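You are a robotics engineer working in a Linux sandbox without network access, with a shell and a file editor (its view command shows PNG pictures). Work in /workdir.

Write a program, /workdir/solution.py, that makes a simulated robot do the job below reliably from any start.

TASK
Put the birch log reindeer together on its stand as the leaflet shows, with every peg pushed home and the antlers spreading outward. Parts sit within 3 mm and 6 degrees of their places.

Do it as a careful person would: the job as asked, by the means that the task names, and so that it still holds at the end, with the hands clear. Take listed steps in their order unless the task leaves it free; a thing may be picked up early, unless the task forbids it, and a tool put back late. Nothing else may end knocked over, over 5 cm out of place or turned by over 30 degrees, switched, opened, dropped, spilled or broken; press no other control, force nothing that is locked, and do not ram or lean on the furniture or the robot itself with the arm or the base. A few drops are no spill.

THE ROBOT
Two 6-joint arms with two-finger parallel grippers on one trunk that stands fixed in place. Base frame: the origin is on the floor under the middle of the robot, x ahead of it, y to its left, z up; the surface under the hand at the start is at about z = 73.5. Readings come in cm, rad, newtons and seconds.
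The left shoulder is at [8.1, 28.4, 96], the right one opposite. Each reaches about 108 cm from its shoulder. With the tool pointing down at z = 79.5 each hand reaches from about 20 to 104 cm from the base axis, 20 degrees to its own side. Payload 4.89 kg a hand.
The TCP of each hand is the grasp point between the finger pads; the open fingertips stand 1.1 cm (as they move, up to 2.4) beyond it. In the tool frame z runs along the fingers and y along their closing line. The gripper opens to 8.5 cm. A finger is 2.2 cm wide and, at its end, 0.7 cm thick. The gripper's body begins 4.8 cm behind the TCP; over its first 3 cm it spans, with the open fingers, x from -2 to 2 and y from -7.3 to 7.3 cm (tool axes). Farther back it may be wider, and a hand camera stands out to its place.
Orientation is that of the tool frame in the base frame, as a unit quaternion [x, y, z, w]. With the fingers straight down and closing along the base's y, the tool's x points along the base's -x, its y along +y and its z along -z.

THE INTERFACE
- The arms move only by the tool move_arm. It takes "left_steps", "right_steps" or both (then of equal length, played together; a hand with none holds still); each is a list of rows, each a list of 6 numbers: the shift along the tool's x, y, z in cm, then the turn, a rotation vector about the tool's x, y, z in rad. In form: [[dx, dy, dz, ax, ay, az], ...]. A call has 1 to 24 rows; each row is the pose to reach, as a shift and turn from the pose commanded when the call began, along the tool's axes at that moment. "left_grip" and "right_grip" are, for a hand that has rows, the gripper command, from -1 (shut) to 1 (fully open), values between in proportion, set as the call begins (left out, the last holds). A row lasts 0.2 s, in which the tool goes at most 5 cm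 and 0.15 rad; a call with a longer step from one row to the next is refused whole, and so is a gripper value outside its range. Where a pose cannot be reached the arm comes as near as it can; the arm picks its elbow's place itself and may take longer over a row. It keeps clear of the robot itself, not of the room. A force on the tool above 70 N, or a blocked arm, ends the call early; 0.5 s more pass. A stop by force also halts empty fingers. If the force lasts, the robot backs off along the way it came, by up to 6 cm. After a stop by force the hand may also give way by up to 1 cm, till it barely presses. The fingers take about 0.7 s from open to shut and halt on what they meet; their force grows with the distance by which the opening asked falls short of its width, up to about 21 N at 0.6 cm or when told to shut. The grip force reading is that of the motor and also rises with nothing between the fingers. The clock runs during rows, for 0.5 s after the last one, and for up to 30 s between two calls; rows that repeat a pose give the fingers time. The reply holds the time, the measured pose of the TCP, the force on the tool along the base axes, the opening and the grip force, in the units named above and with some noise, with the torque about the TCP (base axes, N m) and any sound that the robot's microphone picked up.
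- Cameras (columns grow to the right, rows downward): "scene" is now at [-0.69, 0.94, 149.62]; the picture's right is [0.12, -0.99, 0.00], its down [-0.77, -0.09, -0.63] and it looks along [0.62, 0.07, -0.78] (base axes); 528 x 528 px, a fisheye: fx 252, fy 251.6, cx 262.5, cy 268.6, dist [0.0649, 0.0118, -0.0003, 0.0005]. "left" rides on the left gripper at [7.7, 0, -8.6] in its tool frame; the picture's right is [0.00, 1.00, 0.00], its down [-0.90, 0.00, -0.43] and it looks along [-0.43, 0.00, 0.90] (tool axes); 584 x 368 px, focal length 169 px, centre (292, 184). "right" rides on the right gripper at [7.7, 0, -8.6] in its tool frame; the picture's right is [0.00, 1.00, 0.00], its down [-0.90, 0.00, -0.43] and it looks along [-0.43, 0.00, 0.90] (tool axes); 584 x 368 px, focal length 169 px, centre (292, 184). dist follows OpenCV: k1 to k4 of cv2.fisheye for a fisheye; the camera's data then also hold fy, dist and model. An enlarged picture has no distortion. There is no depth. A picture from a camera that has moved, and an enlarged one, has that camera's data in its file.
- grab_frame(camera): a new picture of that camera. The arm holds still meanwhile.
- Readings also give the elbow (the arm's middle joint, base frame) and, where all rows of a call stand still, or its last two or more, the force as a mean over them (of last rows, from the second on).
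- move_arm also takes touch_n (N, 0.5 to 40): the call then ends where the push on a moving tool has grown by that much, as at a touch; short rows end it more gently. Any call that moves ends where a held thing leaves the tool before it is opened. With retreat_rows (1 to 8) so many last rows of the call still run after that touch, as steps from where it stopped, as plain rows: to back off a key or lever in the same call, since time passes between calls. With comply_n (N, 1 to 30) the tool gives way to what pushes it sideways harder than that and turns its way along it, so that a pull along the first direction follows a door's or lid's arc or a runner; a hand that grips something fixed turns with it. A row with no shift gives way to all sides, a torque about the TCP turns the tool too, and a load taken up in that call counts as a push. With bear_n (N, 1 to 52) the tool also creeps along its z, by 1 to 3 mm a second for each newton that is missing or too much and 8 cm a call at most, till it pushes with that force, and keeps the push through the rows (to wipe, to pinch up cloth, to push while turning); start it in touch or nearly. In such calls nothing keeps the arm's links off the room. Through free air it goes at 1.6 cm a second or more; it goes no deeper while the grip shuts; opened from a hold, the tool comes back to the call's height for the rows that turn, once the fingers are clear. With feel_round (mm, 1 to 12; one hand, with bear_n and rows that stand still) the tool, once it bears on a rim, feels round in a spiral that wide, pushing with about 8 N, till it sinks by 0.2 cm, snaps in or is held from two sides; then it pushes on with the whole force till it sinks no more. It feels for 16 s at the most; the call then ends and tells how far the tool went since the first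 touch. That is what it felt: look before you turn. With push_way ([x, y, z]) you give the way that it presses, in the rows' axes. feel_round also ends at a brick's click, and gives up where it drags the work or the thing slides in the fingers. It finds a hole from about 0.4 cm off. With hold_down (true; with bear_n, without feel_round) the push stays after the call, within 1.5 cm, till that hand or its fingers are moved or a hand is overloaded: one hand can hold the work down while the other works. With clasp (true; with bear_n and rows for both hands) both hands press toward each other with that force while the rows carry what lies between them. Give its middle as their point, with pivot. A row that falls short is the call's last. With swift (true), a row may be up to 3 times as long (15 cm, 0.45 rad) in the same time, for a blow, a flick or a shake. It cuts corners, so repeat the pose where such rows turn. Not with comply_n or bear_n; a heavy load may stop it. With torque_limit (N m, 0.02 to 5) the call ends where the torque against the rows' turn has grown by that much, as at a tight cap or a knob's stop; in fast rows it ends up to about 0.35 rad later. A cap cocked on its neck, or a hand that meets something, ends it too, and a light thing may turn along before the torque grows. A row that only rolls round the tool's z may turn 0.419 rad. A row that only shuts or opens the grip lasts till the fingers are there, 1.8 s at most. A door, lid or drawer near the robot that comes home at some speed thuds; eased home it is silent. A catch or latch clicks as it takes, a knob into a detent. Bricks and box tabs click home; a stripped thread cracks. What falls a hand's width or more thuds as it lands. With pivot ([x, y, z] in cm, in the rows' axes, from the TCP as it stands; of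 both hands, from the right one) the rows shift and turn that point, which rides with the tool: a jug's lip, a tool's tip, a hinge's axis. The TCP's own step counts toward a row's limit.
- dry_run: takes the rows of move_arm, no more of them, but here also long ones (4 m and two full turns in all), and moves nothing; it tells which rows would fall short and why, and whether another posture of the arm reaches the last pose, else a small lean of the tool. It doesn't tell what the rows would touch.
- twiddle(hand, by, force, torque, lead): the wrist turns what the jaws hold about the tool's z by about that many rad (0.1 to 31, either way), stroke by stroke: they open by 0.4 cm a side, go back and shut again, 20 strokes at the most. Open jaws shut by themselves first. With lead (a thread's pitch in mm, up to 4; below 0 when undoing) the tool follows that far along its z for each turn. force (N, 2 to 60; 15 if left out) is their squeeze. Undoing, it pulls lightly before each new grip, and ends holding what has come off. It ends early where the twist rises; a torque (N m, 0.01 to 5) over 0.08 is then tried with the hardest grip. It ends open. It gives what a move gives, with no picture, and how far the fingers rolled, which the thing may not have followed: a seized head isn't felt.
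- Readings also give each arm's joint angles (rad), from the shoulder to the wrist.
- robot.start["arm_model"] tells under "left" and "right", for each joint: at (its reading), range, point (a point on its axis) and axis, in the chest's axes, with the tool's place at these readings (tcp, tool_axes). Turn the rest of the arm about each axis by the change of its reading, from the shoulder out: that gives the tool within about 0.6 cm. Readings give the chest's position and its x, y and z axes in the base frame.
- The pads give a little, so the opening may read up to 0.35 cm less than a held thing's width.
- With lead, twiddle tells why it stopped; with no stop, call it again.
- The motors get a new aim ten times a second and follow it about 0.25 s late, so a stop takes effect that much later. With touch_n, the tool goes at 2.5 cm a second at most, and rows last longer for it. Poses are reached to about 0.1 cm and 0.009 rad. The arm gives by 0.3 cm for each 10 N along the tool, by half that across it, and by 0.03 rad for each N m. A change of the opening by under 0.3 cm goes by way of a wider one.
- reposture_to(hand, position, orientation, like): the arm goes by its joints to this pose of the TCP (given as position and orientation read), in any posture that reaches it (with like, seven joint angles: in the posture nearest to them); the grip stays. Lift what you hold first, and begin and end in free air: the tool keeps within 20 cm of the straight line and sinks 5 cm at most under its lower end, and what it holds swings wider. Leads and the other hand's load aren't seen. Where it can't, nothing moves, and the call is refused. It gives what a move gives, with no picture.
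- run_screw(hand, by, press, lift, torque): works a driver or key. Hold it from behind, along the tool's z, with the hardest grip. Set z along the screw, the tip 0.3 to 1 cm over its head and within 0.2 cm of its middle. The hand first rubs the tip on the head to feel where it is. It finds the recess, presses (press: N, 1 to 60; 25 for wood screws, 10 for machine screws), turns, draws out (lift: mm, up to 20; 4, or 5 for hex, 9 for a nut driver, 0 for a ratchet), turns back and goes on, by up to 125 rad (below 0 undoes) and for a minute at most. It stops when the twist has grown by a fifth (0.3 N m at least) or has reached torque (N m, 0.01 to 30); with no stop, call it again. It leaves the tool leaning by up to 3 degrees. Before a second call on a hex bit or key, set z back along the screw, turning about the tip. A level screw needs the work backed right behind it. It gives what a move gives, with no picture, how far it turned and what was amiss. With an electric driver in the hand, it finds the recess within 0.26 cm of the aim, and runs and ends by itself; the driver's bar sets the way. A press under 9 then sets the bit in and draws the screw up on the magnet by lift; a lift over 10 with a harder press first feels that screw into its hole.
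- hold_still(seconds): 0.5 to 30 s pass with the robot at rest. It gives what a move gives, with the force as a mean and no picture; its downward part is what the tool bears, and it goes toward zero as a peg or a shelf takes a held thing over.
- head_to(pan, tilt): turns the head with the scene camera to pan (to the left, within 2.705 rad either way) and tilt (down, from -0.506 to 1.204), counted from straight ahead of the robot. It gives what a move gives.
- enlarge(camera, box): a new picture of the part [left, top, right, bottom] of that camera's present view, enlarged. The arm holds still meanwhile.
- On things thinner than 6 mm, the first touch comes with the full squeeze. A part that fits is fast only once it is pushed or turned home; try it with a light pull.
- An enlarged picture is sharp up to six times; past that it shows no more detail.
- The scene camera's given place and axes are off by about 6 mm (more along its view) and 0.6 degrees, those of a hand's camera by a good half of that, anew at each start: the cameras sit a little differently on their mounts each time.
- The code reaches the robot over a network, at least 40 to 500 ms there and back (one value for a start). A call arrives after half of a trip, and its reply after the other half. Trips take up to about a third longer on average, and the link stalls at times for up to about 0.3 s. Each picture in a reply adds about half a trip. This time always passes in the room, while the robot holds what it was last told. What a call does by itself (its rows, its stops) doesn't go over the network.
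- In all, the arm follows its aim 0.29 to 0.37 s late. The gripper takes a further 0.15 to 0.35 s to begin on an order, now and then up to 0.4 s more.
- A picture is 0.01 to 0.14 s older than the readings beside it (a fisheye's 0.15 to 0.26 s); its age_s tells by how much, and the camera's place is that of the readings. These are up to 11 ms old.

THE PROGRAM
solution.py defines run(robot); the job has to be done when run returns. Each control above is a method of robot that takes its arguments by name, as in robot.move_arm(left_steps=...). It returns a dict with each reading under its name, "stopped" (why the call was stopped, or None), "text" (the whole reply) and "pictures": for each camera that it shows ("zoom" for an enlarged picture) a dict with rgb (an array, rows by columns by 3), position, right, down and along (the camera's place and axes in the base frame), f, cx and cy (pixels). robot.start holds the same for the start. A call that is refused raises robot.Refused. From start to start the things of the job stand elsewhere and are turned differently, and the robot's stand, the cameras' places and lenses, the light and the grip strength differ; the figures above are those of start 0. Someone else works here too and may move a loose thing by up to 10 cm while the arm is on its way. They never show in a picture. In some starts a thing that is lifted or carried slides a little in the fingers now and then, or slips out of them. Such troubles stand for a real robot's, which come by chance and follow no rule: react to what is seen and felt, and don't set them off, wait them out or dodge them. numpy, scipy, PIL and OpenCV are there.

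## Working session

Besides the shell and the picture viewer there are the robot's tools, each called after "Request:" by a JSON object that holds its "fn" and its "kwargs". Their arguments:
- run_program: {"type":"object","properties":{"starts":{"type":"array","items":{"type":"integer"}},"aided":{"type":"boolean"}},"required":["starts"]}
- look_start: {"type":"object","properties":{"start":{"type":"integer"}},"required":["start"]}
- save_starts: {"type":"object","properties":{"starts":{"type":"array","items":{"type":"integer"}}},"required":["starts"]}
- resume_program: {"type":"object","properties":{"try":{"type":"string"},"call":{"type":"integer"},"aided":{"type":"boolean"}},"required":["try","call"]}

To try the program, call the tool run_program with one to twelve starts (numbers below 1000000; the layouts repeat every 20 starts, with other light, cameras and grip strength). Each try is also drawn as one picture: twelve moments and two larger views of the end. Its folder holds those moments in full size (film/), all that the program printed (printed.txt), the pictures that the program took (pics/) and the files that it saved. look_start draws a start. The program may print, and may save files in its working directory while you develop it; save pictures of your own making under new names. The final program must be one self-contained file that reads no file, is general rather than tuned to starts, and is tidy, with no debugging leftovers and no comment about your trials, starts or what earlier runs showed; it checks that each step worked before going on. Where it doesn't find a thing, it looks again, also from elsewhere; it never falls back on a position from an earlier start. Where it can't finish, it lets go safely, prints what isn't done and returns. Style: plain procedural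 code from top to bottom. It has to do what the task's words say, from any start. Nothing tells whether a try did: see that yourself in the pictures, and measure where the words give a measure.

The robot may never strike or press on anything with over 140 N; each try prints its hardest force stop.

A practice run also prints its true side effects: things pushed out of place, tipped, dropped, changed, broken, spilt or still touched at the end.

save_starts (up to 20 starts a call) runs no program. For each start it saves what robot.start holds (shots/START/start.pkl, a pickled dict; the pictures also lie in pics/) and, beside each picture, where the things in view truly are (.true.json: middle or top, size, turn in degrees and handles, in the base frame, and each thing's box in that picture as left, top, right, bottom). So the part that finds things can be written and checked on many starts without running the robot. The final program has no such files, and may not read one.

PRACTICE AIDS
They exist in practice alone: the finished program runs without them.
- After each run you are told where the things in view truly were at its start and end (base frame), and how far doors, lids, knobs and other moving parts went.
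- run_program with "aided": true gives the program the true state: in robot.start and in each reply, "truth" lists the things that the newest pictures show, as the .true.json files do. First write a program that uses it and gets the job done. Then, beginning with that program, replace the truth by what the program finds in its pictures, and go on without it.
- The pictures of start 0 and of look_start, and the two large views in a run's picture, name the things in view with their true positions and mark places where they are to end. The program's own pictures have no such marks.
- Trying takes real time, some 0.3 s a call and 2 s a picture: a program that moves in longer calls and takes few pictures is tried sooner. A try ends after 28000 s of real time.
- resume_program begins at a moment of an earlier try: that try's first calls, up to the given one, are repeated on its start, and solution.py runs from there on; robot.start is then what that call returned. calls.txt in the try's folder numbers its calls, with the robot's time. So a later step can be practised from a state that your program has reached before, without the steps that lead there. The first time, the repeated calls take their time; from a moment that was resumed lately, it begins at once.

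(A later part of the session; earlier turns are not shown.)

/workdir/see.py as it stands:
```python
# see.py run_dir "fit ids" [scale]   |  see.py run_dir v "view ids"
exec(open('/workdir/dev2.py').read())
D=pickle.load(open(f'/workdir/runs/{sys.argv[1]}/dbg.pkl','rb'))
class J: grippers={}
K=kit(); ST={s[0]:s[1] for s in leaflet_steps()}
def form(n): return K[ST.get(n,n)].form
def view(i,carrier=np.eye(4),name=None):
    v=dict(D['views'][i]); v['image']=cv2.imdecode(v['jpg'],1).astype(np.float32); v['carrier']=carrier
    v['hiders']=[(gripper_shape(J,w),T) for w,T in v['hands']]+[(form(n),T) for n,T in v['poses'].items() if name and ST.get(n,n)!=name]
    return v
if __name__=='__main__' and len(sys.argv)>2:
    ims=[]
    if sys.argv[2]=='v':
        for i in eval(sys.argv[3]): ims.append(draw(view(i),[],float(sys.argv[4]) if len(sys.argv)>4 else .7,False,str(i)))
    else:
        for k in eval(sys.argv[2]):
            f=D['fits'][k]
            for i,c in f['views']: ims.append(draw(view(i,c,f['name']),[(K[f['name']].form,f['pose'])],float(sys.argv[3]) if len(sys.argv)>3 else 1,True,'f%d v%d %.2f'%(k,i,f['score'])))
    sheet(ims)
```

View /workdir/runs/033_start107/film.png

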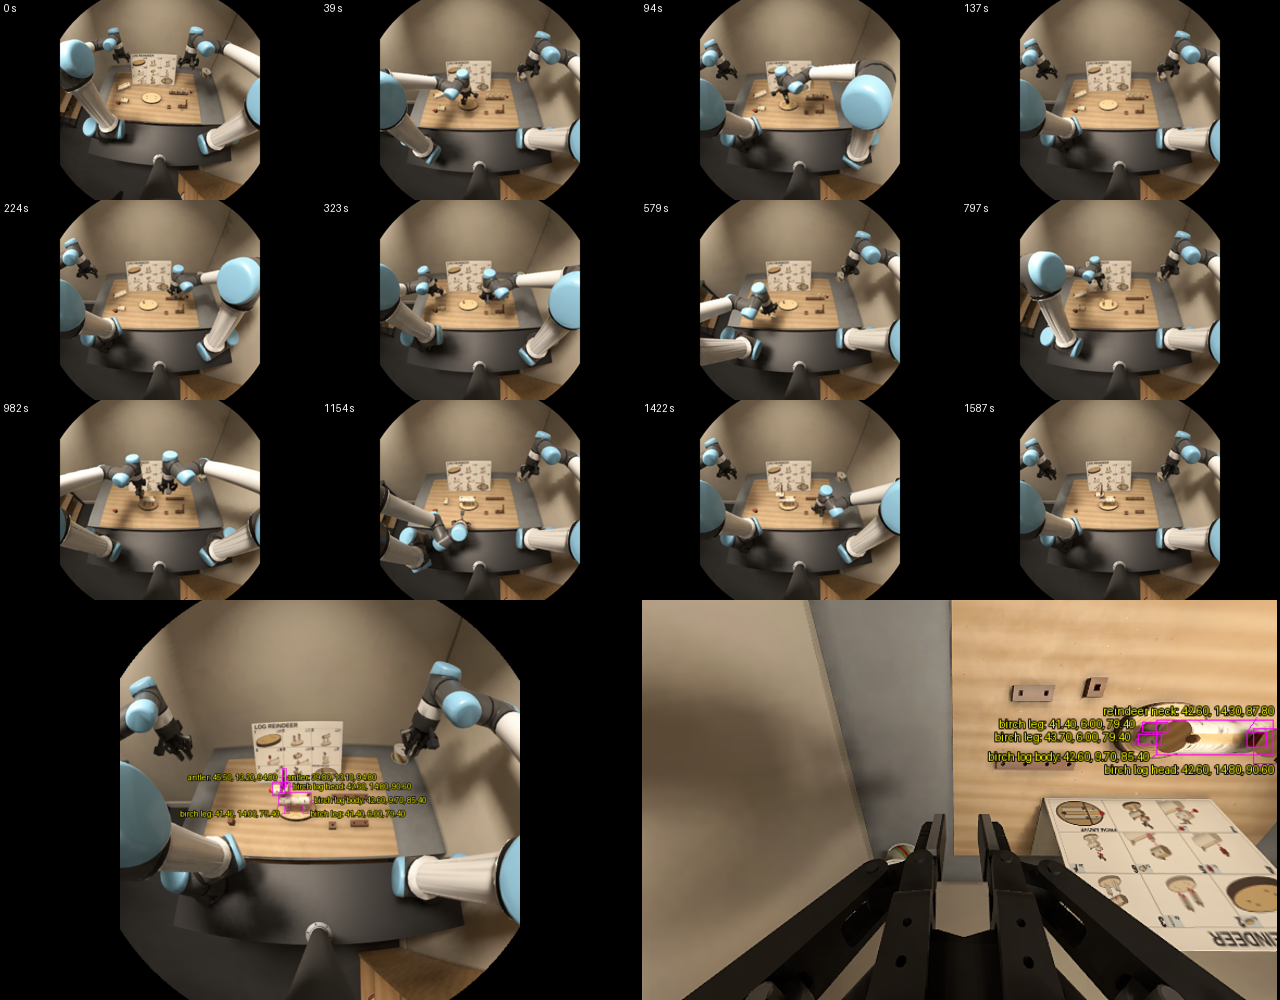

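```bash
cd /workdir && ./fl 033_start107 125 180
```

```text
#126 move right 2 {} [49.65 -12.62 87.08 -0.34 -0.23 0.11] w 3.84 
#126 plan leg 2 right w1.60 open 3.8 lean 0 0 cost 0.0
#126 pick leg 2
#128 fit31 leg [31, 32] 0.72 [49.56 -12.49 75.96 0.01 -0.08 -90.42] d [-0.01 0 -0.02 0 0.03 -0.3]
#128 fit32 leg [32] 0.73 [49.54 -12.49 75.96 0.01 -0.08 -90.4] d [-0.01 0 0 0 0 0.02]
#129 move right 8 {'touch_n': 5} [49.38 -12.5 82.16 0.11 -0.23 -0.34] w 3.84 
#131 fit33 leg [31, 33] 0.71 [49.56 -12.5 75.96 0.02 -0.03 -89.67] d [0.01 -0.01 0 0.04 0.02 0.75]
#131 fit34 leg [33] 0.78 [49.56 -12.51 75.96 0.02 -0.03 -89.66] d [-0.01 -0.01 0 0 0 0.01]
#132 move right 1 {'right_grip': -1.0} [49.38 -12.51 82.17 0.23 -0.23 -0.34] w 1.6 
#133 move right 8 {'touch_n': 10} [49.45 -12.5 84.58 0.11 -0.23 -0.34] w 1.6 
#134 move right 4 {'touch_n': 10} [49.42 -12.39 86.8 0.11 -0.23 -0.34] w 1.6 
#134 push_home stand
#136 move right 7 {} [43.55 5.73 85.82 0 0 -0.23] w 0.01 
#136 !! carry_to the leg 2 has left the fingers
#136 recover
#136 withdraw
#138 move right 15 {} [43.56 5.74 85.82 0 0 -0.23] w 0.01 STOP 1 the held thing left t
#138 close_in_on leg 2
#140 move right 20 {} [45.91 -31.29 108.77 0.11 -0.11 -0.23] w 0.01 
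#141 move right 1 {} [45.94 -31.89 108.86 0 0 -0.23] w 0.01 
#141 look_down_on left leg 2
#143 move left 15 {} [44.73 6.03 101.41 0.23 0.11 -0.34] w 8.52 
#145 fit35 leg [34] 0.19 [44.1 5.96 76.49 1.78 -4.74 -90.17] d [0.41 -0.04 0.11 -1.89 -4.15 -0.23]
#145 fit36 leg [34] 0.16 [44.08 5.96 76.6 -0.46 1.74 -89.84] d [0.39 -0.04 0.22 0.82 1.4 0.14]
#145 rec none leg 2 34 [43.69 6. 79.38]
#147 move left 15 {} [46.08 50 108.77 0 -0.11 0.11] w 8.52 
#147 look_down_on right leg 2
#149 move right 8 {} [50.47 -12.5 101.09 -0.11 0 -0.23] w 0.01 
#151 fit37 leg [35] 0.11 [49.82 -12.72 75.97 4.8 -6.18 -90.28] d [0.24 -0.24 -0.01 -0.88 -6.98 -0.38]
#151 fit38 leg [35] 0.14 [49.39 -12.92 75.86 3.2 -4.39 -89.3] d [-0.19 -0.44 -0.11 -0.76 -4.84 0.66]
#151 rec none leg 2 35 [49.58 -12.48 78.98]
#151 withdraw
#153 move right 8 {} [46.29 -32.26 109.1 0 -0.34 0.34] w 0.01 
#153 seek_with leg 2 scene
#155 fit39 leg [37] 0.59 [57.69 8.04 75.17 90.83 -11.03 12.21] d [0.1 2.82 0.75 0 0 0.]
#156 rec none leg 2 38 [38.79 22.03 74.43]
#157 fit40 leg [39] 0.29 [40.58 15.23 81.6 78.39 133.38 45.57] d [-7.82 -5.6 7.17 0 0 0.]
#158 rec none leg 2 40 [52.78 -3.58 74.43]
#159 rec none leg 2 41 [46.78 -2.37 74.43]
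#159 look_down_on left leg 2
#161 move left 17 {} [58.61 4.91 97.3 0 0.11 0.23] w 8.52 
#163 fit41 leg [42] 0.59 [57.55 8.02 75.21 89.55 -10 10.25] d [-0.18 2.98 0.1 0 0 0.]
#163 look_down_on left leg 2
#165 move left 20 {} [56.6 5.04 86.79 0.16 0.16 -156.46] w 8.52 
#166 move left 3 {} [56.41 5.09 86.34 0.18 0.18 -179.89] w 8.52 
#168 fit42 leg [43] 0.74 [57.55 8.02 75.18 88.24 -12.28 13.19] d [-0.02 2.99 -0.03 0 0 0.]
#168 fit43 leg [42, 43] 0.68 [57.55 8.02 75.19 89.74 -2.07 2.23] d [-0.01 0 -0.02 -0.21 10.16 -0.09]
#168 fit44 leg [42, 43] 0.67 [57.55 8.02 75.22 89.55 5.03 -4.86] d [0 0 0.03 -0.12 9.04 -0.01]
#168 depth leg 2 0.67 [[0.0, 19.2], [0.0, 22.6]] base 28
#168 inspect
#168 watch left
#170 move left 20 {} [51.99 18.28 86.26 -0.23 -0.23 -20.17] w 8.52 
#171 move left 20 {} [46.22 35.84 86.11 -0.15 0 140.12] w 8.52 
#172 move left 5 {} [45.95 37.05 86.16 -0.18 0.18 179.66] w 8.52 
#172 watch right
#174 move right 13 {} [41.41 -5.81 84.51 0 0.34 -0.23] w 0.01 
#177 fit45 leg [44, 45] 0.57 [43.69 14. 76.37 -0.84 -0.2 -87.28] d [0 0 0 -0.67 0.41 2.71]
#177 fit46 leg [44, 45] 0.57 [43.69 14. 76.37 -0.83 -0.22 -87.31] d [0 0 0 -0.67 0.39 2.68]
#177 sits leg 1 True [0 0 0 -0.41 -0.67 2.71] plan [0 0 0 -0.41 -0.67 2.71]
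#177 close_in_on leg 2
#179 move right 13 {} [45.97 -31.98 109.04 0.11 0 0.34] w 0.01 
#179 look_down_on left leg 2
#180 dry left hand would fall short: row 12 (row 12: joint 3 at its end (1 is at the shoulder); short by 0.6 cm and 3.822 rad; another posture of the 
```

```bash
cd /workdir && ./fl 033_start107 180 330 | grep -v "fit[0-9]" | cut -c1-130
```

```text
#180 dry left hand would fall short: row 12 (row 12: joint 3 at its end (1 is at the shoulder); short by 0.6 cm and 3.822 rad; ano
#182 move left 20 {} [53.09 16.07 93.18 0 0.35 20.87] w 8.52 
#183 move left 14 {} [57.61 4.07 97.3 -0.13 0.13 -90.16] w 8.52 
#185 look_down_on left leg 2
#187 move left 20 {} [56.98 5.26 88.67 -0.12 -0.12 65.25] w 8.52 
#188 move left 9 {} [56.89 5.78 86.16 0 0.15 134.72] w 8.52 
#190 depth leg 2 0.65 [[0.0, 3.0], [0.0, 4.7]] base 29
#190 mount leg 2
#190 plan leg 2 None
#190 turn_over leg 2
#190 plan leg 2 None
#190 plan leg 2 None
#190 drag_clear leg 2
#191 move left 1 {'left_grip': -1.0} [56.9 5.81 86.16 0.15 0 134.72] w 0.01 
#193 move left 19 {} [57.9 4.9 84.68 -0.34 0 -11.25] w 0.01 
#194 move left 20 {'touch_n': 2} [57.89 4.98 78.68 -0.23 0 -11.14] w 0.01 
#195 move left 6 {'touch_n': 2} [57.84 4.96 78.58 -0.23 0 -11.14] w 0.01 STOP 2 the force on the tool
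#196 move left 20 {'bear_n': 3} [55.39 5.43 78.36 -0.46 -0.11 -11.25] w 0.01 
#197 move left 6 {} [55.34 5.41 82.35 -0.34 -0.11 -11.14] w 0.01 
#197 close_in_on leg 2
#197 look_down_on left leg 2
#199 move left 6 {} [58.54 4.77 97.17 0.11 -0.11 -11.14] w 0.01 
#201 look_down_on left leg 2
#203 move left 20 {} [56.68 5.24 86.68 0 0.17 -167.83] w 0.01 
#204 move left 3 {} [56.59 5.33 86.18 0 -0.17 168.75] w 0.01 
#206 depth leg 2 0.67 [[0.0, 6.9], [0.0, 5.1]] base 30
#206 mount leg 2
#206 plan leg 2 None
#206 turn_over leg 2
#206 plan leg 2 None
#206 plan leg 2 None
#206 drag_clear leg 2
#207 move left 1 {'left_grip': -1.0} [56.58 5.32 86.19 0 -0.17 168.75] w 0.01 
#209 move left 20 {} [57.84 4.93 84.54 -0.12 0 -34.69] w 0.01 
#210 move left 3 {} [57.93 4.9 84.47 -0.11 0 -11.02] w 0.01 
#211 move left 20 {'touch_n': 2} [57.87 4.96 78.58 -0.11 0.11 -11.14] w 0.01 STOP 20 the force on the tool
#212 move left 20 {'bear_n': 3} [55.44 5.45 78.39 -0.23 -0.11 -11.25] w 0.01 
#213 move left 6 {} [55.34 5.48 82.28 -0.11 0 -11.14] w 0.01 
#213 close_in_on leg 2
#213 look_down_on left leg 2
#215 move left 6 {} [58.4 4.84 97.29 -0.11 0 -11.14] w 0.01 
#217 look_down_on left leg 2
#219 move left 20 {} [55.86 5.26 86.4 -0.17 0.51 -167.71] w 0.01 
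#220 move left 3 {} [55.73 5.27 85.95 0 -0.68 168.86] w 0.01 
#222 depth leg 2 0.71 [[0.1, 5.6], [0.0, 0.9]] base 29
#222 mount leg 2
#222 plan leg 2 None
#222 turn_over leg 2
#222 plan leg 2 None
#223 move left 1 {'left_grip': -0.45882352941176474} [55.73 5.27 85.95 0 -0.68 168.98] w 2.28 
#225 move left 20 {} [55.98 6.1 83.52 -0.12 -0.12 -34.8] w 2.28 
#226 move left 16 {} [56.28 6.89 82. -0.51 -0.13 89.84] w 2.28 
#226 plan leg 2 left w1.60 open 2.3 lean 0 0 cost 13.1
#226 pick leg 2
#229 move left 8 {'touch_n': 5} [56.24 6.85 77.15 -0.89 -1.4 90.08] w 2.28 STOP 8 the force on the tool
#230 move left 1 {} [56.28 6.85 77.25 -0.89 -1.4 90.16] w 2.28 
#233 move left 1 {'left_grip': -1.0} [56.27 6.84 77.24 -0.89 -1.4 90.16] w 1.59 
#234 move left 4 {'touch_n': 10} [56.28 6.79 79.59 -0.89 -1.4 90.16] w 1.59 
#236 move left 18 {} [30.98 23.91 79.48 -0.49 -0.12 75.21] w 1.59 
#236 lower_and_let_go
#237 let_go
#238 move left 1 {'left_grip': -0.24705882352941178} [31.08 23.92 77.24 -0.37 -0.12 75.21] w 3.18 
#239 move left 9 {'touch_n': 5} [30.98 23.87 82.62 -0.37 -0.12 75.21] w 3.18 
#239 close_in_on leg 2
#239 look_down_on left leg 2
#241 move left 5 {} [30.79 23.47 97.73 0.12 -0.12 75.21] w 3.18 
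#243 look_down_on left leg 2
#245 move left 20 {} [30.07 21.68 88.38 0 0.25 -80.34] w 3.18 
#246 move left 9 {} [29.86 21.41 85.74 0 0.31 -150.2] w 3.18 
#248 depth leg 2 0.68 [[6.1, 179.2], [0.1, 22.8]] base 29
#249 mount leg 2
#250 move left 1 {'left_grip': -0.10588235294117643} [29.86 21.41 85.74 0 0.31 -149.98] w 3.84 
#252 move left 20 {} [32.06 26.76 81.75 -24.64 21.74 5.35] w 3.84 
#253 move left 9 {} [32.85 28.3 80.69 -24.23 43.26 73.59] w 3.84 
#253 plan leg 2 left w1.60 open 3.8 lean 46 45 cost 12.8
#253 pick leg 2
#256 move left 8 {'touch_n': 5} [31.5 25.2 77.05 -24.53 43.86 73.86] w 3.84 
#259 move left 1 {'left_grip': -1.0} [31.5 25.21 77.01 -24.76 43.69 73.79] w 1.59 
#260 move left 4 {'touch_n': 10} [31.55 24.94 79.28 -24.51 43.82 73.79] w 1.59 
#260 push_home stand
#262 move left 20 {} [37.57 6.06 89.83 0.24 -44.92 0.47] w 1.59 
#263 move left 3 {} [41.85 6.11 85.28 0.12 -44.82 0.35] w 1.59 
#263 watch right
#265 move right 10 {} [57.18 -12.87 89.11 -0.23 0.23 40.13] w 0.01 
#273 move left 17 {'touch_n': 6.0} [41.98 6.06 82.79 -0.12 -42.45 -0.47] w 1.54 STOP 17 the force on the tool
#276 let_go
#277 move left 1 {'left_grip': -0.24705882352941178} [41.9 6.05 82.82 -0.12 -42.45 -0.59] w 3.15 
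#278 move left 9 {'touch_n': 5} [38.25 6.3 86.82 -0.12 -42.45 -0.47] w 3.15 
#281 sits leg 2 True [-0.01 -0.01 -0.02 0.35 -0.21 0.94] plan [-0.01 -0.01 -0.02 0.35 -0.21 0.94]
#281 close_in_on leg 3
#283 move left 17 {} [46.18 50 109.02 -0.34 0.11 -0.11] w 3.15 
#283 look_down_on right leg 3
#285 move right 3 {} [50.31 -16.66 89.88 -0.12 0 39.99] w 0.01 
#288 mount leg 3
#289 move right 1 {'right_grip': -0.10588235294117643} [50.31 -16.65 89.89 -0.12 0.12 39.99] w 3.82 
#291 move right 2 {} [49.56 -17.55 87.17 -0.12 0.35 45.03] w 3.82 
#291 plan leg 3 right w1.60 open 3.8 lean 0 0 cost 0.0
#291 pick leg 3
#294 move right 8 {'touch_n': 5} [49.65 -17.72 82.09 0.24 -0.12 45.03] w 3.82 
#297 move right 1 {'right_grip': -1.0} [49.63 -17.7 82.1 0.35 -0.24 45.03] w 1.58 
#298 move right 8 {'touch_n': 10} [49.66 -17.58 84.35 0.24 -0.12 45.03] w 1.58 
#299 move right 4 {'touch_n': 10} [49.55 -17.6 86.77 0.24 -0.12 45.03] w 1.58 
#299 push_home stand
#301 move right 18 {} [41.58 14.11 85.36 0.11 -0.23 0.23] w 1.55 
#301 watch left
#303 move left 12 {} [60.45 27.3 89.09 0 0 -60.16] w 3.15 
#309 move right 17 {'touch_n': 6.0} [41.26 14.03 83.37 0.11 -0.23 0.69] w 1.55 STOP 8 the force on the tool
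#312 move right 16 {'touch_n': 6.0} [41.36 13.93 82.4 0.23 -0.23 0.34] w 1.55 STOP 16 the force on the tool
#315 let_go
#316 move right 1 {'right_grip': -0.24705882352941178} [41.35 13.83 82.4 0.23 -0.23 0.34] w 3.23 
#317 move right 9 {'touch_n': 5} [41.37 13.93 87.86 0.23 -0.23 0.34] w 3.23 
#320 sits leg 3 True [0.02 0.02 0 -0.09 0.36 0.33] plan [0.02 0.02 0 -0.09 0.36 0.33]
#320 close_in_on leg 4
#322 move left 12 {} [45.94 50.03 109.14 -0.11 -0.23 0.11] w 3.15 
#322 look_down_on right leg 4
#324 move right 13 {} [50.57 -22.39 90.32 -0.23 -0.23 0.34] w 3.23 
#327 mount leg 4
#328 move right 1 {'right_grip': -0.10588235294117643} [50.56 -22.36 90.33 -0.23 -0.23 0.34] w 3.85 
#330 move right 2 {} [49.53 -22.68 87.1 -0.23 -0.23 0.34] w 3.85 
#330 plan leg 4 right w1.60 open 3.8 lean 0 0 cost 0.0
#330 pick leg 4
```

```bash
cd /workdir && ./fl 033_start107 425 535 | cut -c1-150; grep -c " pic " runs/033_start107/log.txt
```

```text
#425 move right 4 {'touch_n': 10} [51.02 -26.96 80.84 0 0.25 -79.54] w 2.3 
#425 push_home body
#427 move right 20 {} [42.59 13.91 96.98 -0.23 -0.34 -5.39] w 2.26 
#428 move right 3 {} [42.53 14.26 92.91 -0.11 -0.34 0.23] w 2.26 
#428 watch left
#430 move left 15 {} [63.5 24.27 99.56 0.14 -0.28 120.25] w 7.02 
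#433 fit115 neck [99, 100] 0.77 [42.7 14.26 89.85 -1.18 0.16 90.72] d [-0.15 0.01 -0.11 0.78 -0.32 -0.52]
#433 fit116 body [99, 100] 0.73 [42.49 10.01 82.38 -1. 0.62 -89.67] d [-0.01 0.03 0 -0.24 1.03 0.31]
#436 move right 17 {'touch_n': 6.0} [42.42 14.26 89.73 0.8 0.11 -0.23] w 2.26 STOP 17 the force on the tool
#439 fit117 neck [101, 102] 0.77 [42.56 14.31 86.64 0.03 -0.04 90.4] d [0 0 0.01 0.06 0.12 -0.12]
#439 let_go
#440 move right 1 {'right_grip': -0.08235294117647063} [42.42 14.24 89.73 0.8 0.11 -0.23] w 3.95 
#441 move right 9 {'touch_n': 5} [42.4 14.21 95.32 0.92 0.11 -0.23] w 3.95 
#444 fit118 body [103, 104] 0.69 [42.53 10.02 82.38 -0.67 0.74 -89.92] d [0.03 0.03 0 0.04 0.9 0.07]
#444 fit119 neck [103, 104] 0.69 [42.59 14.31 86.65 0.76 0.12 -89.25] d [0 -0.01 -0.01 0.56 -0.41 0.74]
#444 sits neck True [0.01 0 -0.01 0.41 0.56 0.74] plan [-0.02 0.09 -0.01 0.41 0.56 0.74]
#444 close_in_on head
#446 move right 17 {} [45.96 -31.9 108.86 0.34 0 -0.23] w 3.95 
#446 look_down_on left head
#448 move left 11 {} [37.88 34.79 87.02 0 -0.28 120.1] w 7.05 
#450 fit120 head [105] 0.81 [38.32 34. 74.38 0 0 86.23] d [0.02 -0.02 -1.65 0 0 0.]
#450 mount head
#451 move left 1 {'left_grip': 0.45882352941176485} [37.89 34.78 87.05 0 -0.28 120.] w 6.29 
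#453 move left 5 {} [38.13 34.21 82.33 -0.13 0.13 86.03] w 6.25 
#453 plan head left w4.00 open 6.2 lean 0 0 cost 0.6
#453 pick head
#455 fit121 head [105, 106] 0.78 [38.3 34.02 74.36 0.36 -0.32 86.16] d [-0.01 0.02 -0.02 0.44 0.01 -0.06]
#455 fit122 head [106] 0.78 [38.3 34.02 74.36 0.36 -0.32 86.16] d [-0.01 0 0 0 0 -0.]
#456 move left 8 {'touch_n': 5} [38.54 34.29 77. 0.38 -0.25 86.11] w 6.25 
#458 fit123 head [105, 107] 0.76 [38.29 34.03 74.34 0.49 -0.24 86.15] d [-0.01 0.01 -0.01 0.03 0.14 -0.02]
#458 fit124 head [107] 0.77 [38.28 34.02 74.34 0.49 -0.24 86.16] d [-0.01 -0.01 0 0 0 0.02]
#459 move left 1 {'left_grip': -1.0} [38.53 34.29 77.01 0.38 -0.13 86.11] w 3.97 
#460 move left 4 {'touch_n': 10} [38.41 34.16 79.34 0.38 -0.13 86.11] w 3.97 
#460 push_home neck
#462 move left 20 {} [41.33 20.34 94.85 0.12 0.12 -25.65] w 3.97 
#463 move left 8 {} [42.6 14.62 94.92 0 0.13 -89.51] w 3.97 
#463 watch right
#465 move right 10 {} [40.53 -5.31 96.94 -0.23 0.23 -0.23] w 3.95 
#468 fit125 head [108, 109] 0.79 [42.67 14.97 92.3 1.45 -1.13 -89.51] d [0.15 0.07 -0.23 -1.78 0.03 -0.48]
#468 fit126 neck [108, 109] 0.69 [42.55 14.23 86.66 -0.77 -0.02 -89.71] d [0.05 -0.06 0 -0.5 0.48 0.28]
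#469 move left 1 {} [42.64 14.38 94. -1.15 1.27 -89.99] w 3.97 
#472 fit127 head [110, 111] 0.79 [42.63 14.74 91.39 0.41 0.06 -89.63] d [0 0 0.01 -0.08 0.1 0.13]
#472 fit128 neck [110, 111] 0.67 [42.55 14.22 86.66 0.84 0.74 -90.07] d [0.05 -0.06 0 1.01 -0.06 -0.08]
#477 move left 17 {'touch_n': 6.0} [42.63 14.39 92.63 -1.27 1.27 -89.99] w 3.92 STOP 7 the force on the tool
#480 move left 17 {'touch_n': 6.0} [42.62 14.25 92.59 -2.04 1.4 -90.47] w 3.92 STOP 9 the force on the tool
#485 move left 16 {'touch_n': 6.0} [42.54 14.27 92.63 -1.66 1.02 -90.48] w 3.92 STOP 7 the force on the tool
#487 move left 16 {'touch_n': 6.0} [42.56 14.44 91.72 -1.27 1.53 -89.99] w 3.92 STOP 16 the force on the tool
#490 fit129 head [112, 113] 0.74 [42.71 14.77 89.17 4.48 -4.91 -89.43] d [-0.02 0.17 -0.07 -5.88 -0.59 -0.13]
#491 move left 7 {} [42.68 14.35 93.83 -1.27 1.4 -89.99] w 3.92 ['heard: thud']
#494 fit130 head [114, 115] 0.80 [42.84 14.7 91.26 4.59 -5.05 -89.57] d [0 0 0 -0.13 -0.02 0.16]
#494 fit131 neck [114, 115] 0.09 [42.57 14.29 86.66 -0.2 0.35 -89.95] d [0.07 0 0 0.09 0.35 0.04]
#494 !! push_home the neck is not where it was
#494 recover
#494 put_back
#496 move right 10 {} [45.75 -31.89 109.03 0 0 -0.23] w 3.95 
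#498 move left 20 {} [46.13 31.4 80.57 -1.49 0.34 -0.69] w 3.92 
#499 move left 1 {} [45.96 31.27 79.66 -1.49 0.34 -0.69] w 3.92 
#499 lower_and_let_go
#500 let_go
#501 move left 1 {'left_grip': 0.3176470588235294} [45.96 31.05 77.04 -1.49 0.34 -0.69] w 5.66 
#502 move left 9 {'touch_n': 5} [45.97 31.26 82.5 -1.49 0.34 -0.69] w 5.67 
#502 withdraw
#503 move left 6 {'touch_n': 10} [45.99 31.23 86.53 -1.49 0.34 -0.69] w 5.67 
#505 move left 10 {} [46.16 50.22 108.94 -0.23 0 0.34] w 5.67 
#505 follow_stand
#506 fit132 stand [116] 0.80 [42.57 9.96 76.38 0 0 -90.15] d [0.07 -0.02 0 0 0 -0.16]
#506 seek_with head scene
#508 fit133 head [118] 0.86 [45.75 31.31 74.37 0.13 -0.39 -0.66] d [-1.45 -0.72 -0.05 0 0 0.]
#508 close_in_on head
#508 look_down_on left head
#510 move left 8 {} [46.4 31.33 98.13 -0.11 0.11 0.34] w 5.67 
#512 fit134 head [119] 0.83 [45.64 31.28 74.41 0.03 -0.3 -0.52] d [-0.1 -0.03 -1.62 0 0 0.]
#512 look_down_on left head
#514 move left 17 {} [44.97 31.97 86.91 -0.15 -0.29 135.33] w 5.67 
#516 fit135 head [120] 0.80 [45.63 31.26 74.4 0.58 0.11 -0.52] d [0 -0.02 -1.66 0 0 0.]
#516 fit136 head [119, 120] 0.75 [45.64 31.27 74.34 0.24 -0.07 -0.54] d [0 0 -0.07 0.22 0.23 -0.02]
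#516 fit137 head [119, 120] 0.75 [45.64 31.27 74.34 0.25 -0.07 -0.54] d [0 0 0 0 0 0.]
#516 depth head 0.75 [[0.1, 0.3], [0.1, 0.4]] base 26
#516 inspect
#516 watch left
#518 move left 6 {} [44.53 37.23 96.89 0 0 -179.89] w 5.67 
#518 watch right
#520 move right 9 {} [40.46 -8.67 96.73 -0.23 0 -0.23] w 3.95 
#523 fit138 body [121, 122] 0.62 [42.58 10.02 82.38 -1.34 1.04 -90.3] d [0.08 0.03 0 -0.19 1.51 -0.32]
#523 fit139 neck [121, 122] 0.16 [42.71 14.34 86.6 2.97 -1.12 -90.83] d [0 0 -0.04 1.18 -2.6 -0.86]
#523 fit140 neck [121, 122] 0.13 [42.71 14.34 86.62 5.42 -3.68 -89.47] d [0 0 -0.02 1.11 -5.8 0.43]
#523 sits neck False [0.11 -0.17 0.02 0.06 1.01 -0.08] plan [0.06 0.05 0 0.06 1.01 -0.08]
#523 watch left
#525 move left 20 {} [33.36 29.69 94.32 0.35 0.23 22.15] w 5.67 
#526 move left 18 {} [23.66 23.17 92.32 0 0.42 -120.1] w 5.62 
#526 watch right
#528 move right 4 {} [33. -10.95 92.19 0.23 0 -19.81] w 3.95 
#531 fit141 body [123, 124] 0.76 [42.65 10 82.36 0.33 -0.33 -90.34] d [0.15 0.01 -0.01 0 -0.42 -0.35]
#531 sits body True [-0.01 0.15 -0.01 0.42 0 -0.35] plan [-0.01 0.15 -0.01 0.42 0 -0.35]
#531 close_in_on neck
#533 move right 10 {} [45.9 -32.09 109.01 -0.23 -0.23 -0.23] w 3.95 
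#533 look_down_on left neck
#535 move left 10 {} [42. 13.48 109.85 -0.28 0 -120.] w 5.62 
193
```

```bash
cd /workdir && ./fl 033_start109 252 490 | grep -v "leg\|watch\|stand" | cut -c1-150 | grep -n "plan\|pick\|grip\|!!\|body \[\|thud\|push_home\|STOP" | head -70
```

```text
2:#254 fit62 body [61] 0.78 [54.52 30.81 74.41 0 0 -33.36] d [-0.06 -0.05 -2.1 0 0 0.]
4:#255 move left 1 {'left_grip': 0.7882352941176471} [55.4 30.18 87.51 0 -0.12 -39.88] w 7.63 
6:#257 plan body left w5.40 open 7.6 lean 0 0 cost 0.5
7:#257 pick body
8:#259 fit63 body [61, 62] 0.81 [54.51 30.75 74.38 -0.81 0.06 -33.38] d [-0.01 -0.05 -0.02 -0.75 0.29 -0.02]
9:#259 fit64 body [62] 0.80 [54.5 30.75 74.38 -0.81 0.06 -33.4] d [0 0 0 0 0 -0.02]
11:#262 fit65 body [61, 63] 0.83 [54.5 30.75 74.39 -0.91 -0.02 -33.34] d [-0.01 0 0.01 -0.11 -0.05 0.05]
12:#262 fit66 body [63] 0.86 [54.49 30.76 74.39 -0.91 -0.02 -33.32] d [-0.01 0 0 0 0 0.02]
13:#263 move left 1 {'left_grip': -1.0} [54.33 30.81 77.33 -0.7 0.35 -33.35] w 5.37 
15:#266 move left 15 {} [50.97 22.18 88.44 -0.59 0.12 -53.13] w 0.02 STOP 9 the held thing left t
16:#266 !! carry_to the body has left the fingers
21:#271 fit68 body [66] 0.84 [54.66 31.42 74.41 0.51 -0.67 -38.87] d [-1.72 -0.16 -0.05 0 0 0.]
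29:#279 fit71 body [71] 0.80 [54.62 31.29 74.28 -0.92 -0.87 -38.75] d [-0.01 -0.11 -2.23 0 0 0.]
32:#283 fit72 body [72] 0.78 [54.55 31.32 74.37 -0.91 0.36 -38.65] d [-0.05 -0.02 -2.01 0 0 0.]
33:#283 fit73 body [71, 72] 0.80 [54.58 31.3 74.31 -0.92 -0.13 -38.63] d [-0.04 0.01 0.03 0.24 0.68 0.11]
34:#283 fit74 body [71, 72] 0.80 [54.58 31.3 74.31 -0.93 -0.14 -38.63] d [0 0 0 -0.01 0 -0.]
56:#324 fit82 body [81] 0.83 [54.54 31.29 74.39 -1.03 0.27 -38.55] d [-0.05 -0.05 -2.02 0 0 0.]
59:#328 fit83 body [82] 0.78 [54.59 31.35 74.39 -0.07 -0.36 -38.65] d [0.03 0.03 -2.1 0 0 0.]
60:#328 fit84 body [81, 82] 0.79 [54.56 31.33 74.4 -0.38 0.04 -38.55] d [0.02 0.04 0.02 0.53 -0.43 0.]
61:#328 fit85 body [81, 82] 0.79 [54.56 31.33 74.4 -0.38 0.04 -38.55] d [0 0 0 0 0 0.]
64:#329 move left 1 {'left_grip': 0.7882352941176471} [55.48 31.76 87.47 0.12 0 24.93] w 7.63 
66:#331 plan body left w5.40 open 7.6 lean 0 0 cost 0.8
67:#331 pick body
68:#333 fit86 body [82, 83] 0.78 [54.57 31.34 74.39 -0.41 -0.16 -38.61] d [0.01 0.01 -0.02 -0.09 -0.17 -0.07]
69:#333 fit87 body [83] 0.79 [54.57 31.34 74.39 -0.41 -0.16 -38.59] d [0 0 0 0 0 0.02]
71:#336 fit88 body [82, 84] 0.79 [54.56 31.34 74.39 -0.42 -0.21 -38.63] d [0 0 0 -0.03 -0.04 -0.01]
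72:#336 fit89 body [84] 0.82 [54.56 31.34 74.39 -0.42 -0.21 -38.58] d [0 0.01 0 0 0 0.05]
73:#337 move left 1 {'left_grip': -1.0} [54.51 31.35 77.3 -0.35 -0.12 -38.68] w 5.43 
75:#340 move left 15 {} [52.49 25.6 88.34 -0.12 0.24 -52.1] w 0.0 STOP 8 the held thing left t
76:#340 !! carry_to the body has left the fingers
81:#345 fit91 body [87] 0.82 [55.42 31.84 74.39 0.55 -0.7 -37.08] d [-1.76 -0.14 -0.06 0 0 0.]
89:#353 fit94 body [92] 0.80 [55.37 31.73 74.29 -0.84 -0.93 -36.94] d [-0.01 -0.1 -2.2 0 0 0.]
92:#357 fit95 body [93] 0.78 [55.27 31.74 74.38 -0.87 0.42 -36.8] d [-0.08 -0.03 -2.01 0 0 0.]
93:#357 fit96 body [92, 93] 0.80 [55.29 31.74 74.38 -0.87 0.06 -36.82] d [-0.08 0.01 0.09 0.29 0.93 0.11]
94:#357 fit97 body [92, 93] 0.80 [55.29 31.74 74.38 -0.87 0.06 -36.82] d [0 0 0 0 0 0.]
110:#392 fit105 body [102] 0.84 [55.32 31.71 74.43 -1.14 -0.03 -36.64] d [0.01 -0.05 -2.05 0 0 0.]
114:#397 fit106 body [103] 0.79 [55.34 31.79 74.36 -0.11 -0.38 -36.86] d [0.01 0.04 -2.17 0 0 0.]
115:#397 fit107 body [102, 103] 0.79 [55.3 31.76 74.4 -0.46 0.14 -36.71] d [-0.01 0.05 -0.03 0.69 -0.06 -0.07]
116:#397 fit108 body [102, 103] 0.79 [55.3 31.76 74.4 -0.46 0.13 -36.71] d [0 0 0 0 0 0.]
119:#398 move left 1 {'left_grip': 0.7882352941176471} [56.36 32.16 87.35 0.12 0 20.04] w 7.6 
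121:#400 plan body left w5.40 open 7.6 lean 0 0 cost 0.8
122:#400 pick body
123:#402 fit109 body [103, 104] 0.78 [55.3 31.77 74.39 -0.42 -0.08 -36.77] d [-0.01 0.01 -0.01 -0.04 -0.21 -0.06]
124:#402 fit110 body [104] 0.80 [55.29 31.77 74.39 -0.42 -0.08 -36.76] d [-0.01 0 0 0 0 0.01]
126:#405 fit111 body [103, 105] 0.79 [55.3 31.77 74.39 -0.45 -0.08 -36.76] d [0.01 0 0 -0.02 0.01 0.02]
127:#405 fit112 body [105] 0.83 [55.3 31.77 74.39 -0.45 -0.08 -36.73] d [0 0 0 0 0 0.03]
128:#406 move left 1 {'left_grip': -1.0} [55.41 31.75 77.17 -0.47 -0.23 -36.98] w 5.4 
130:#409 move left 15 {} [53.19 26.18 88.57 -0.36 -0.36 -51.34] w 0.01 STOP 8 the held thing left t
131:#409 !! carry_to the body has left the fingers
136:#414 fit114 body [108] 0.80 [55.88 32.36 74.36 0.67 -0.79 -35.5] d [-1.7 -0.02 -0.1 0 0 0.]
144:#422 fit117 body [113] 0.80 [55.77 32.22 74.3 -0.79 -0.92 -35.32] d [-0.07 -0.12 -2.15 0 0 0.]
147:#426 fit118 body [114] 0.79 [55.7 32.23 74.38 -0.75 0.43 -35.21] d [-0.05 -0.02 -2.02 0 0 0.]
148:#426 fit119 body [113, 114] 0.81 [55.72 32.23 74.34 -0.72 0.04 -35.2] d [-0.05 0.01 0.04 0.35 0.88 0.12]
149:#426 fit120 body [113, 114] 0.81 [55.72 32.23 74.34 -0.73 0.03 -35.2] d [0 0 0 -0.01 -0.01 -0.]
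167:#463 fit126 body [123] 0.84 [55.71 32.2 74.4 -0.93 0.27 -35.15] d [-0.02 -0.05 -2.04 0 0 0.]
170:#467 fit127 body [124] 0.77 [55.77 32.26 74.37 -0.08 -0.47 -35.3] d [0.05 0.03 -2.13 0 0 0.]
171:#467 fit128 body [123, 124] 0.79 [55.73 32.24 74.41 -0.35 0.06 -35.14] d [0.03 0.03 0.01 0.48 -0.37 0.01]
172:#467 fit129 body [123, 124] 0.79 [55.73 32.24 74.41 -0.35 0.06 -35.14] d [0 0 0 0 0 0.]
175:#468 move left 1 {'left_grip': 0.7882352941176471} [56.53 32.55 87.64 0 0.12 25.18] w 7.63 
177:#470 plan body left w5.40 open 7.6 lean 0 0 cost 0.8
178:#470 pick body
179:#472 fit130 body [124, 125] 0.78 [55.73 32.24 74.4 -0.39 -0.11 -35.2] d [0 0 -0.01 -0.09 -0.15 -0.06]
180:#472 fit131 body [125] 0.81 [55.72 32.24 74.4 -0.39 -0.11 -35.19] d [-0.01 0 0 0 0 0.01]
182:#475 fit132 body [124, 126] 0.79 [55.73 32.24 74.4 -0.41 -0.12 -35.17] d [0 0 0 -0.02 0 0.02]
183:#475 fit133 body [126] 0.84 [55.73 32.24 74.4 -0.41 -0.12 -35.15] d [-0.01 0 0 0 0 0.03]
184:#476 move left 1 {'left_grip': -1.0} [55.71 32.28 77.45 -0.35 -0.12 -35.02] w 5.32 
188:#484 fit134 body [127, 128] 0.78 [42.37 0.06 85.22 0.15 0.25 -89.95] d [-0.03 0.01 0.24 0.14 0.2 -0.12]
190:#490 fit136 body [129, 130] 0.75 [42.54 -0.07 82.38 0.02 -0.04 -89.89] d [0.01 0.02 -0.03 -0.19 0.01 -0.05]
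```

```bash
cd /workdir && cat > t40.py <<'EOF'
import sys,glob,re,collections
st=collections.defaultdict(list)
for pat in sys.argv[1:]:
  for f in sorted(glob.glob(f'runs/{pat}*/log.txt')):
    name=None;n=0;on=False
    for l in open(f):
        w=l.split()
        if len(w)>3 and w[3]=='pick': name=' '.join(w[4:])
        if len(w)>3 and w[3]=='push_home': on=len(w)>4;n=0
        if on and ("'touch_n': 6.0" in l or "'touch_n': 2.0" in l): n+=1
        if on and len(w)>3 and (w[3]=='let_go' or '!!' in l):
            on=False
            if n: st[re.sub(r' \d|first |second ','',name)].append(n)
for k,v in st.items(): print(k,sorted(collections.Counter(v).items()))
EOF
python t40.py 033; echo; python t40.py 022 023
```

```text
leg [(1, 30), (2, 11), (3, 5), (4, 1), (6, 1)]
body [(1, 12)]
neck [(1, 7), (2, 3), (7, 2), (8, 1)]
head [(1, 12), (4, 1)]
antler [(1, 24)]
nose [(3, 10), (4, 2)]

leg [(1, 46), (2, 19), (3, 4), (4, 3), (6, 2), (7, 1), (8, 1)]
body [(1, 15), (2, 2)]
neck [(1, 13), (2, 4)]
head [(1, 17), (2, 1), (31, 1)]
antler [(1, 30), (2, 5)]
nose [(3, 14), (4, 2), (6, 1), (7, 1)]
```

```bash
cd /workdir && python see.py 033_start107 v "[123,124,191,192]" 1.0
```

```text
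(no output)
```

View /workdir/pics/a.png

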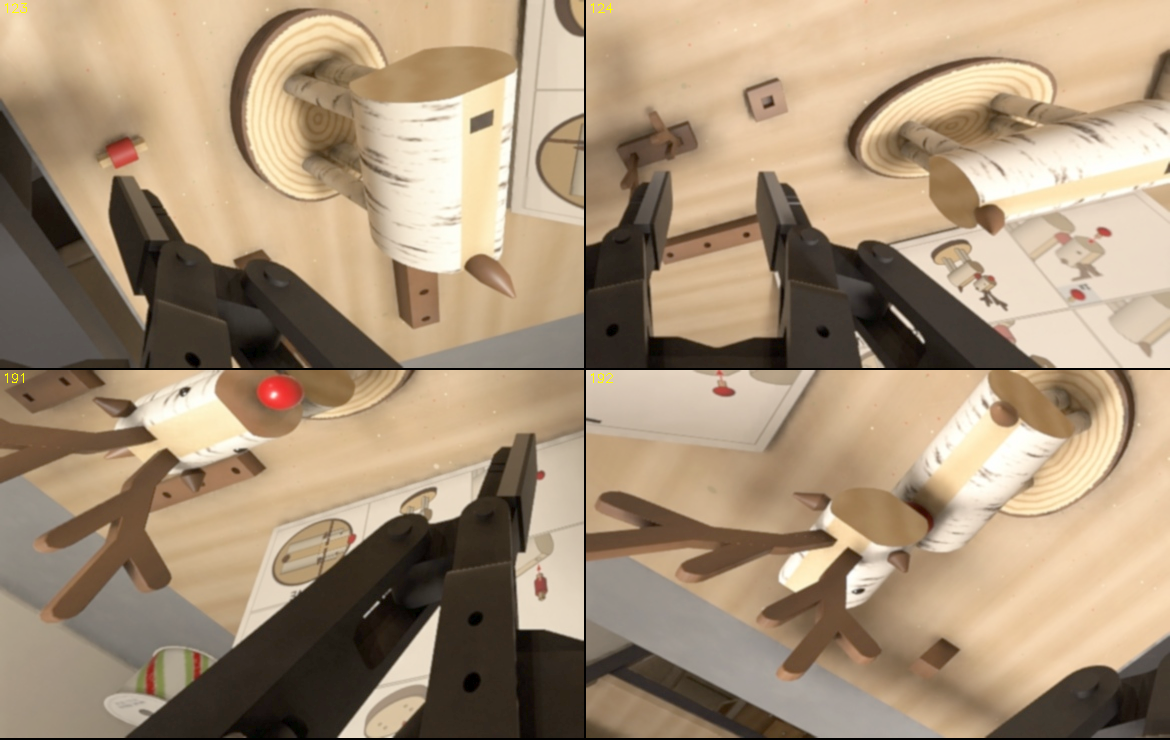

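```bash
cd /workdir && for r in "263 266" "337 340" "406 409" "476 481"; do set -- $r; awk -v a=$1 -v b=$2 '{n=substr($3,2)+0; if(n>=a&&n<=b) print}' runs/033_start109/log.txt | grep " move " | sed 's/  */ /g' | cut -c1-220; echo; done; sed -n '262,268p' runs/033_start109/calls.txt | cut -c1-900
```

```text
 363.1 563 #263 move left 1 {'left_grip': -1.0} [ 54.33 30.81 77.33 -0.7 0.35 -33.35] F [-1.2, 0.4, 0.1] w 5.37 
 364.9 565 #264 move left 4 {'touch_n': 10} [ 54.37 30.8 79.55 -0.58 0.23 -33.35] F [-1.6, 0.1, -1.2] w 5.37 
 368.1 570 #266 move left 15 {} [ 50.97 22.18 88.44 -0.59 0.12 -53.13] F [-0.2, 0.5, -0.1] w 0.02 STOP stopped in row 9 (left hand): the held thing left the tool; the commanded pose is now the measured one ['heard: thud'

 491.3 734 #337 move left 1 {'left_grip': -1.0} [ 54.51 31.35 77.3 -0.35 -0.12 -38.68] F [-1.7, -0.1, 0.4] w 5.43 
 493.1 737 #338 move left 4 {'touch_n': 10} [ 54.72 31.34 79.59 -0.35 -0.12 -38.68] F [0.3, -0.2, -0.9] w 5.37 
 496.1 742 #340 move left 15 {} [ 52.49 25.6 88.34 -0.12 0.24 -52.1 ] F [1.3, 2.5, -0.3] w 0.0 STOP stopped in row 8 (left hand): the held thing left the tool; the commanded pose is now the measured one 

 597.6 894 #406 move left 1 {'left_grip': -1.0} [ 55.41 31.75 77.17 -0.47 -0.23 -36.98] F [-0.4, -0.7, 0.8] w 5.4 
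 599.5 897 #407 move left 4 {'touch_n': 10} [ 55.36 31.76 79.52 -0.47 -0.23 -36.98] F [0.1, 0.5, -1.0] w 5.4 
 602.5 901 #409 move left 15 {} [ 53.19 26.18 88.57 -0.36 -0.36 -51.34] F [0.0, 1.3, -0.1] w 0.01 STOP stopped in row 8 (left hand): the held thing left the tool; the commanded pose is now the measured one 

 711.5 1063 #476 move left 1 {'left_grip': -1.0} [ 55.71 32.28 77.45 -0.35 -0.12 -35.02] F [-0.4, 0.0, 2.3] w 5.32 
 713.4 1067 #477 move left 4 {'touch_n': 10} [ 55.71 32.28 79.75 -0.35 -0.12 -35.02] F [-0.5, -1.2, -1.6] w 5.32 
 718.1 1074 #479 move left 15 {} [ 42.35 0.06 88.31 0. -0.13 -90.08] F [-0.6, 0.6, -1.7] w 5.32 
 722.1 1080 #481 move right 11 {} [ 33.48 -18.12 90.71 0.12 0.23 -19.7 ] F [0.5, 0.2, -0.5] w 3.16 

262 360.8 s enlarge
263 363.1 s move_arm
264 364.9 s move_arm
265 365.6 s dry_run
266 368.1 s move_arm
267 368.4 s dry_run
268 371.3 s move_arm
```

```bash
cd /workdir && cat > t41.py <<'EOF'
import sys,glob,re
for pat in sys.argv[2:]:
  for f in sorted(glob.glob(f'runs/{pat}*/log.txt')):
    L=open(f).read().split('\n')
    for i,l in enumerate(L):
        if re.search(r' pick '+sys.argv[1],l):
            out=[];shut=False
            for m in L[i+1:i+60]:
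                if "_grip': -1.0" in m: shut=True; hand=m.split()[4]
                if shut and ' move '+hand in m: out.append(re.search(r' w (\S+)',m).group(1)+'/'+re.search(r'F \[.*?, .*?, (.*?)\]',m).group(1))
                if shut and '!!' in m: out.append('LOST');break
                if shut and ' fit' in m: out.append(re.sub(' +',' ',m.split(' d ')[1]));break
            print(f.split('/')[1],*out)
EOF
python t41.py body 033 023 022
```

```text
033_start101 5.35/0.0 5.35/-2.0 5.35/-1.2 [-0.03 -0.02 0.06 0.03 -0.08 0.08]
033_start102 5.4/3.0 5.4/-1.4 5.4/-1.5 5.4/-0.9 [-0. -0.04 0.08 0.4 -0.06 -0.28]
033_start103 5.35/8.9 5.35/-1.1 5.35/-1.8 5.35/-1.6 [ 0.06 0.01 -0.1 0.2 0.19 -0.02]
033_start104 5.38/0.0 5.38/-1.9 5.38/-1.1 [-0.05 -0.01 0.05 0.11 0.25 -0.07]
033_start105 5.38/-0.3 5.38/-0.9 5.38/-0.3 [-0.04 0.03 0.17 -0.66 0.21 -0.49]
033_start106 5.36/2.5 5.36/-1.4 5.36/-2.0 5.36/-1.5 [ 0.06 -0.05 0.08 0.44 0.48 -0.1 ]
033_start107 5.4/1.2 5.4/-1.4 5.36/-1.9 5.36/-1.8 [ 0.08 -0.14 0.08 3.83 0.39 0.18]
033_start108 5.35/29.9 5.35/-2.1 5.35/-0.7 [ 0.02 0.01 -0.04 -0.08 0.27 -0.15]
033_start109 5.37/0.1 5.37/-1.2 0.02/-0.1 LOST
033_start109 5.43/0.4 5.37/-0.9 0.0/-0.3 LOST
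033_start109 5.4/0.8 5.4/-1.0 0.01/-0.1 LOST
033_start109 5.32/2.3 5.32/-1.6 5.32/-1.7 [-0.03 0.01 0.24 0.14 0.2 -0.12]
033_start110 5.38/5.5 5.38/-1.8 5.38/-0.8 [ 0.14 -0.05 -0.04 0.75 0.46 0.02]
033_start111 5.37/1.6 5.37/-2.0 5.37/-1.1 [-0.13 -0.06 0.21 0.54 0.35 -0. ]
033_start112 5.36/-0.9 5.36/-2.0 5.36/-1.0 [-0.07 0. -0.08 0.33 0.4 0.03]
023_start21 5.36/1.3 5.36/-1.4 5.36/-1.4 [-0.04 -0.02 0.09 0.38 0.65 0.13]
023_start22
023_start22
023_start22
023_start22
023_start22
023_start22
023_start22
023_start22
023_start22
023_start22
023_start22
023_start22
023_start22
023_start22
023_start23 5.37/0.3 5.37/-1.7 5.31/-1.5 5.31/-1.5 [-0.16 -0.24 0.05 6.22 0.37 0.02]
023_start24 5.36/-0.6 5.36/-1.8 5.36/-1.4 [ 0.04 -0.01 0.06 0.16 -0.02 -0.42]
023_start25 5.38/0.7 5.38/-0.8 5.38/-1.7 [ 0.03 0.02 -0.05 -0.19 0.18 -0.19]
023_start26 5.33/0.0 5.33/-1.5 5.33/-2.6 5.33/-1.7 [-0.02 -0.07 0.05 0.7 0.32 -0.1 ]
023_start27 5.37/0.4 5.37/-1.8 5.37/-1.8 5.37/-1.6 [ 0.07 -0.04 -0.04 0.09 0.37 0.04]
023_start28 5.35/-0.4 4.59/5.9 0.01/0.6 LOST
023_start28 5.37/-1.1 5.37/-1.1 5.37/-2.0 [ 0.04 0.03 -0.03 -0.07 0.16 -0.51]
023_start29 5.36/1.4 5.36/-1.1 5.36/-0.8 [ 0.12 0.13 0.01 -3.31 -0.38 -0.33]
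023_start30 5.34/2.4 5.34/-2.1 5.34/-1.9 [-0.1 -0.03 0.15 0.46 0.28 0.14]
023_start31 5.36/0.7 5.36/-1.6 5.36/-1.1 [-0.02 -0.18 0.09 4.69 0.14 -0.01]
022_start10 5.35/-0.7 5.35/-2.0 5.35/-1.8 [ 0.22 -0.05 0.05 0.46 0.39 0.12]
022_start2 5.35/0.3 5.35/-1.7 0.01/-0.4 LOST
022_start2
022_start2
022_start2
022_start2
022_start2
022_start3 5.36/10.5 5.36/-2.4 5.36/-1.7 5.36/-1.4 [ 0.05 -0.04 0.06 0.54 0.39 0.13]
022_start4 5.35/-0.4 5.35/-1.7 5.35/-1.1 [ 0.01 0.01 0.14 0.13 0.49 -0.08]
022_start6 5.34/2.7 5.34/-1.6 5.34/-1.5 5.34/-1.5 [ 0.05 -0.03 0.01 0.58 0.67 -0.04]
022_start7 5.35/0.8 5.35/-1.4 5.35/-0.8 5.35/-1.6 [-0.07 -0.02 0.06 0.16 0.09 0.09]
022_start8 5.35/-0.2 5.35/-1.4 5.35/-1.5 [ 0.12 0.03 -0.08 -0.42 0.06 0.05]
022_start9 5.4/1.5 5.4/-2.2 5.4/-1.5 [-0.03 0.03 0.04 -0.41 0.19 -0.32]
```

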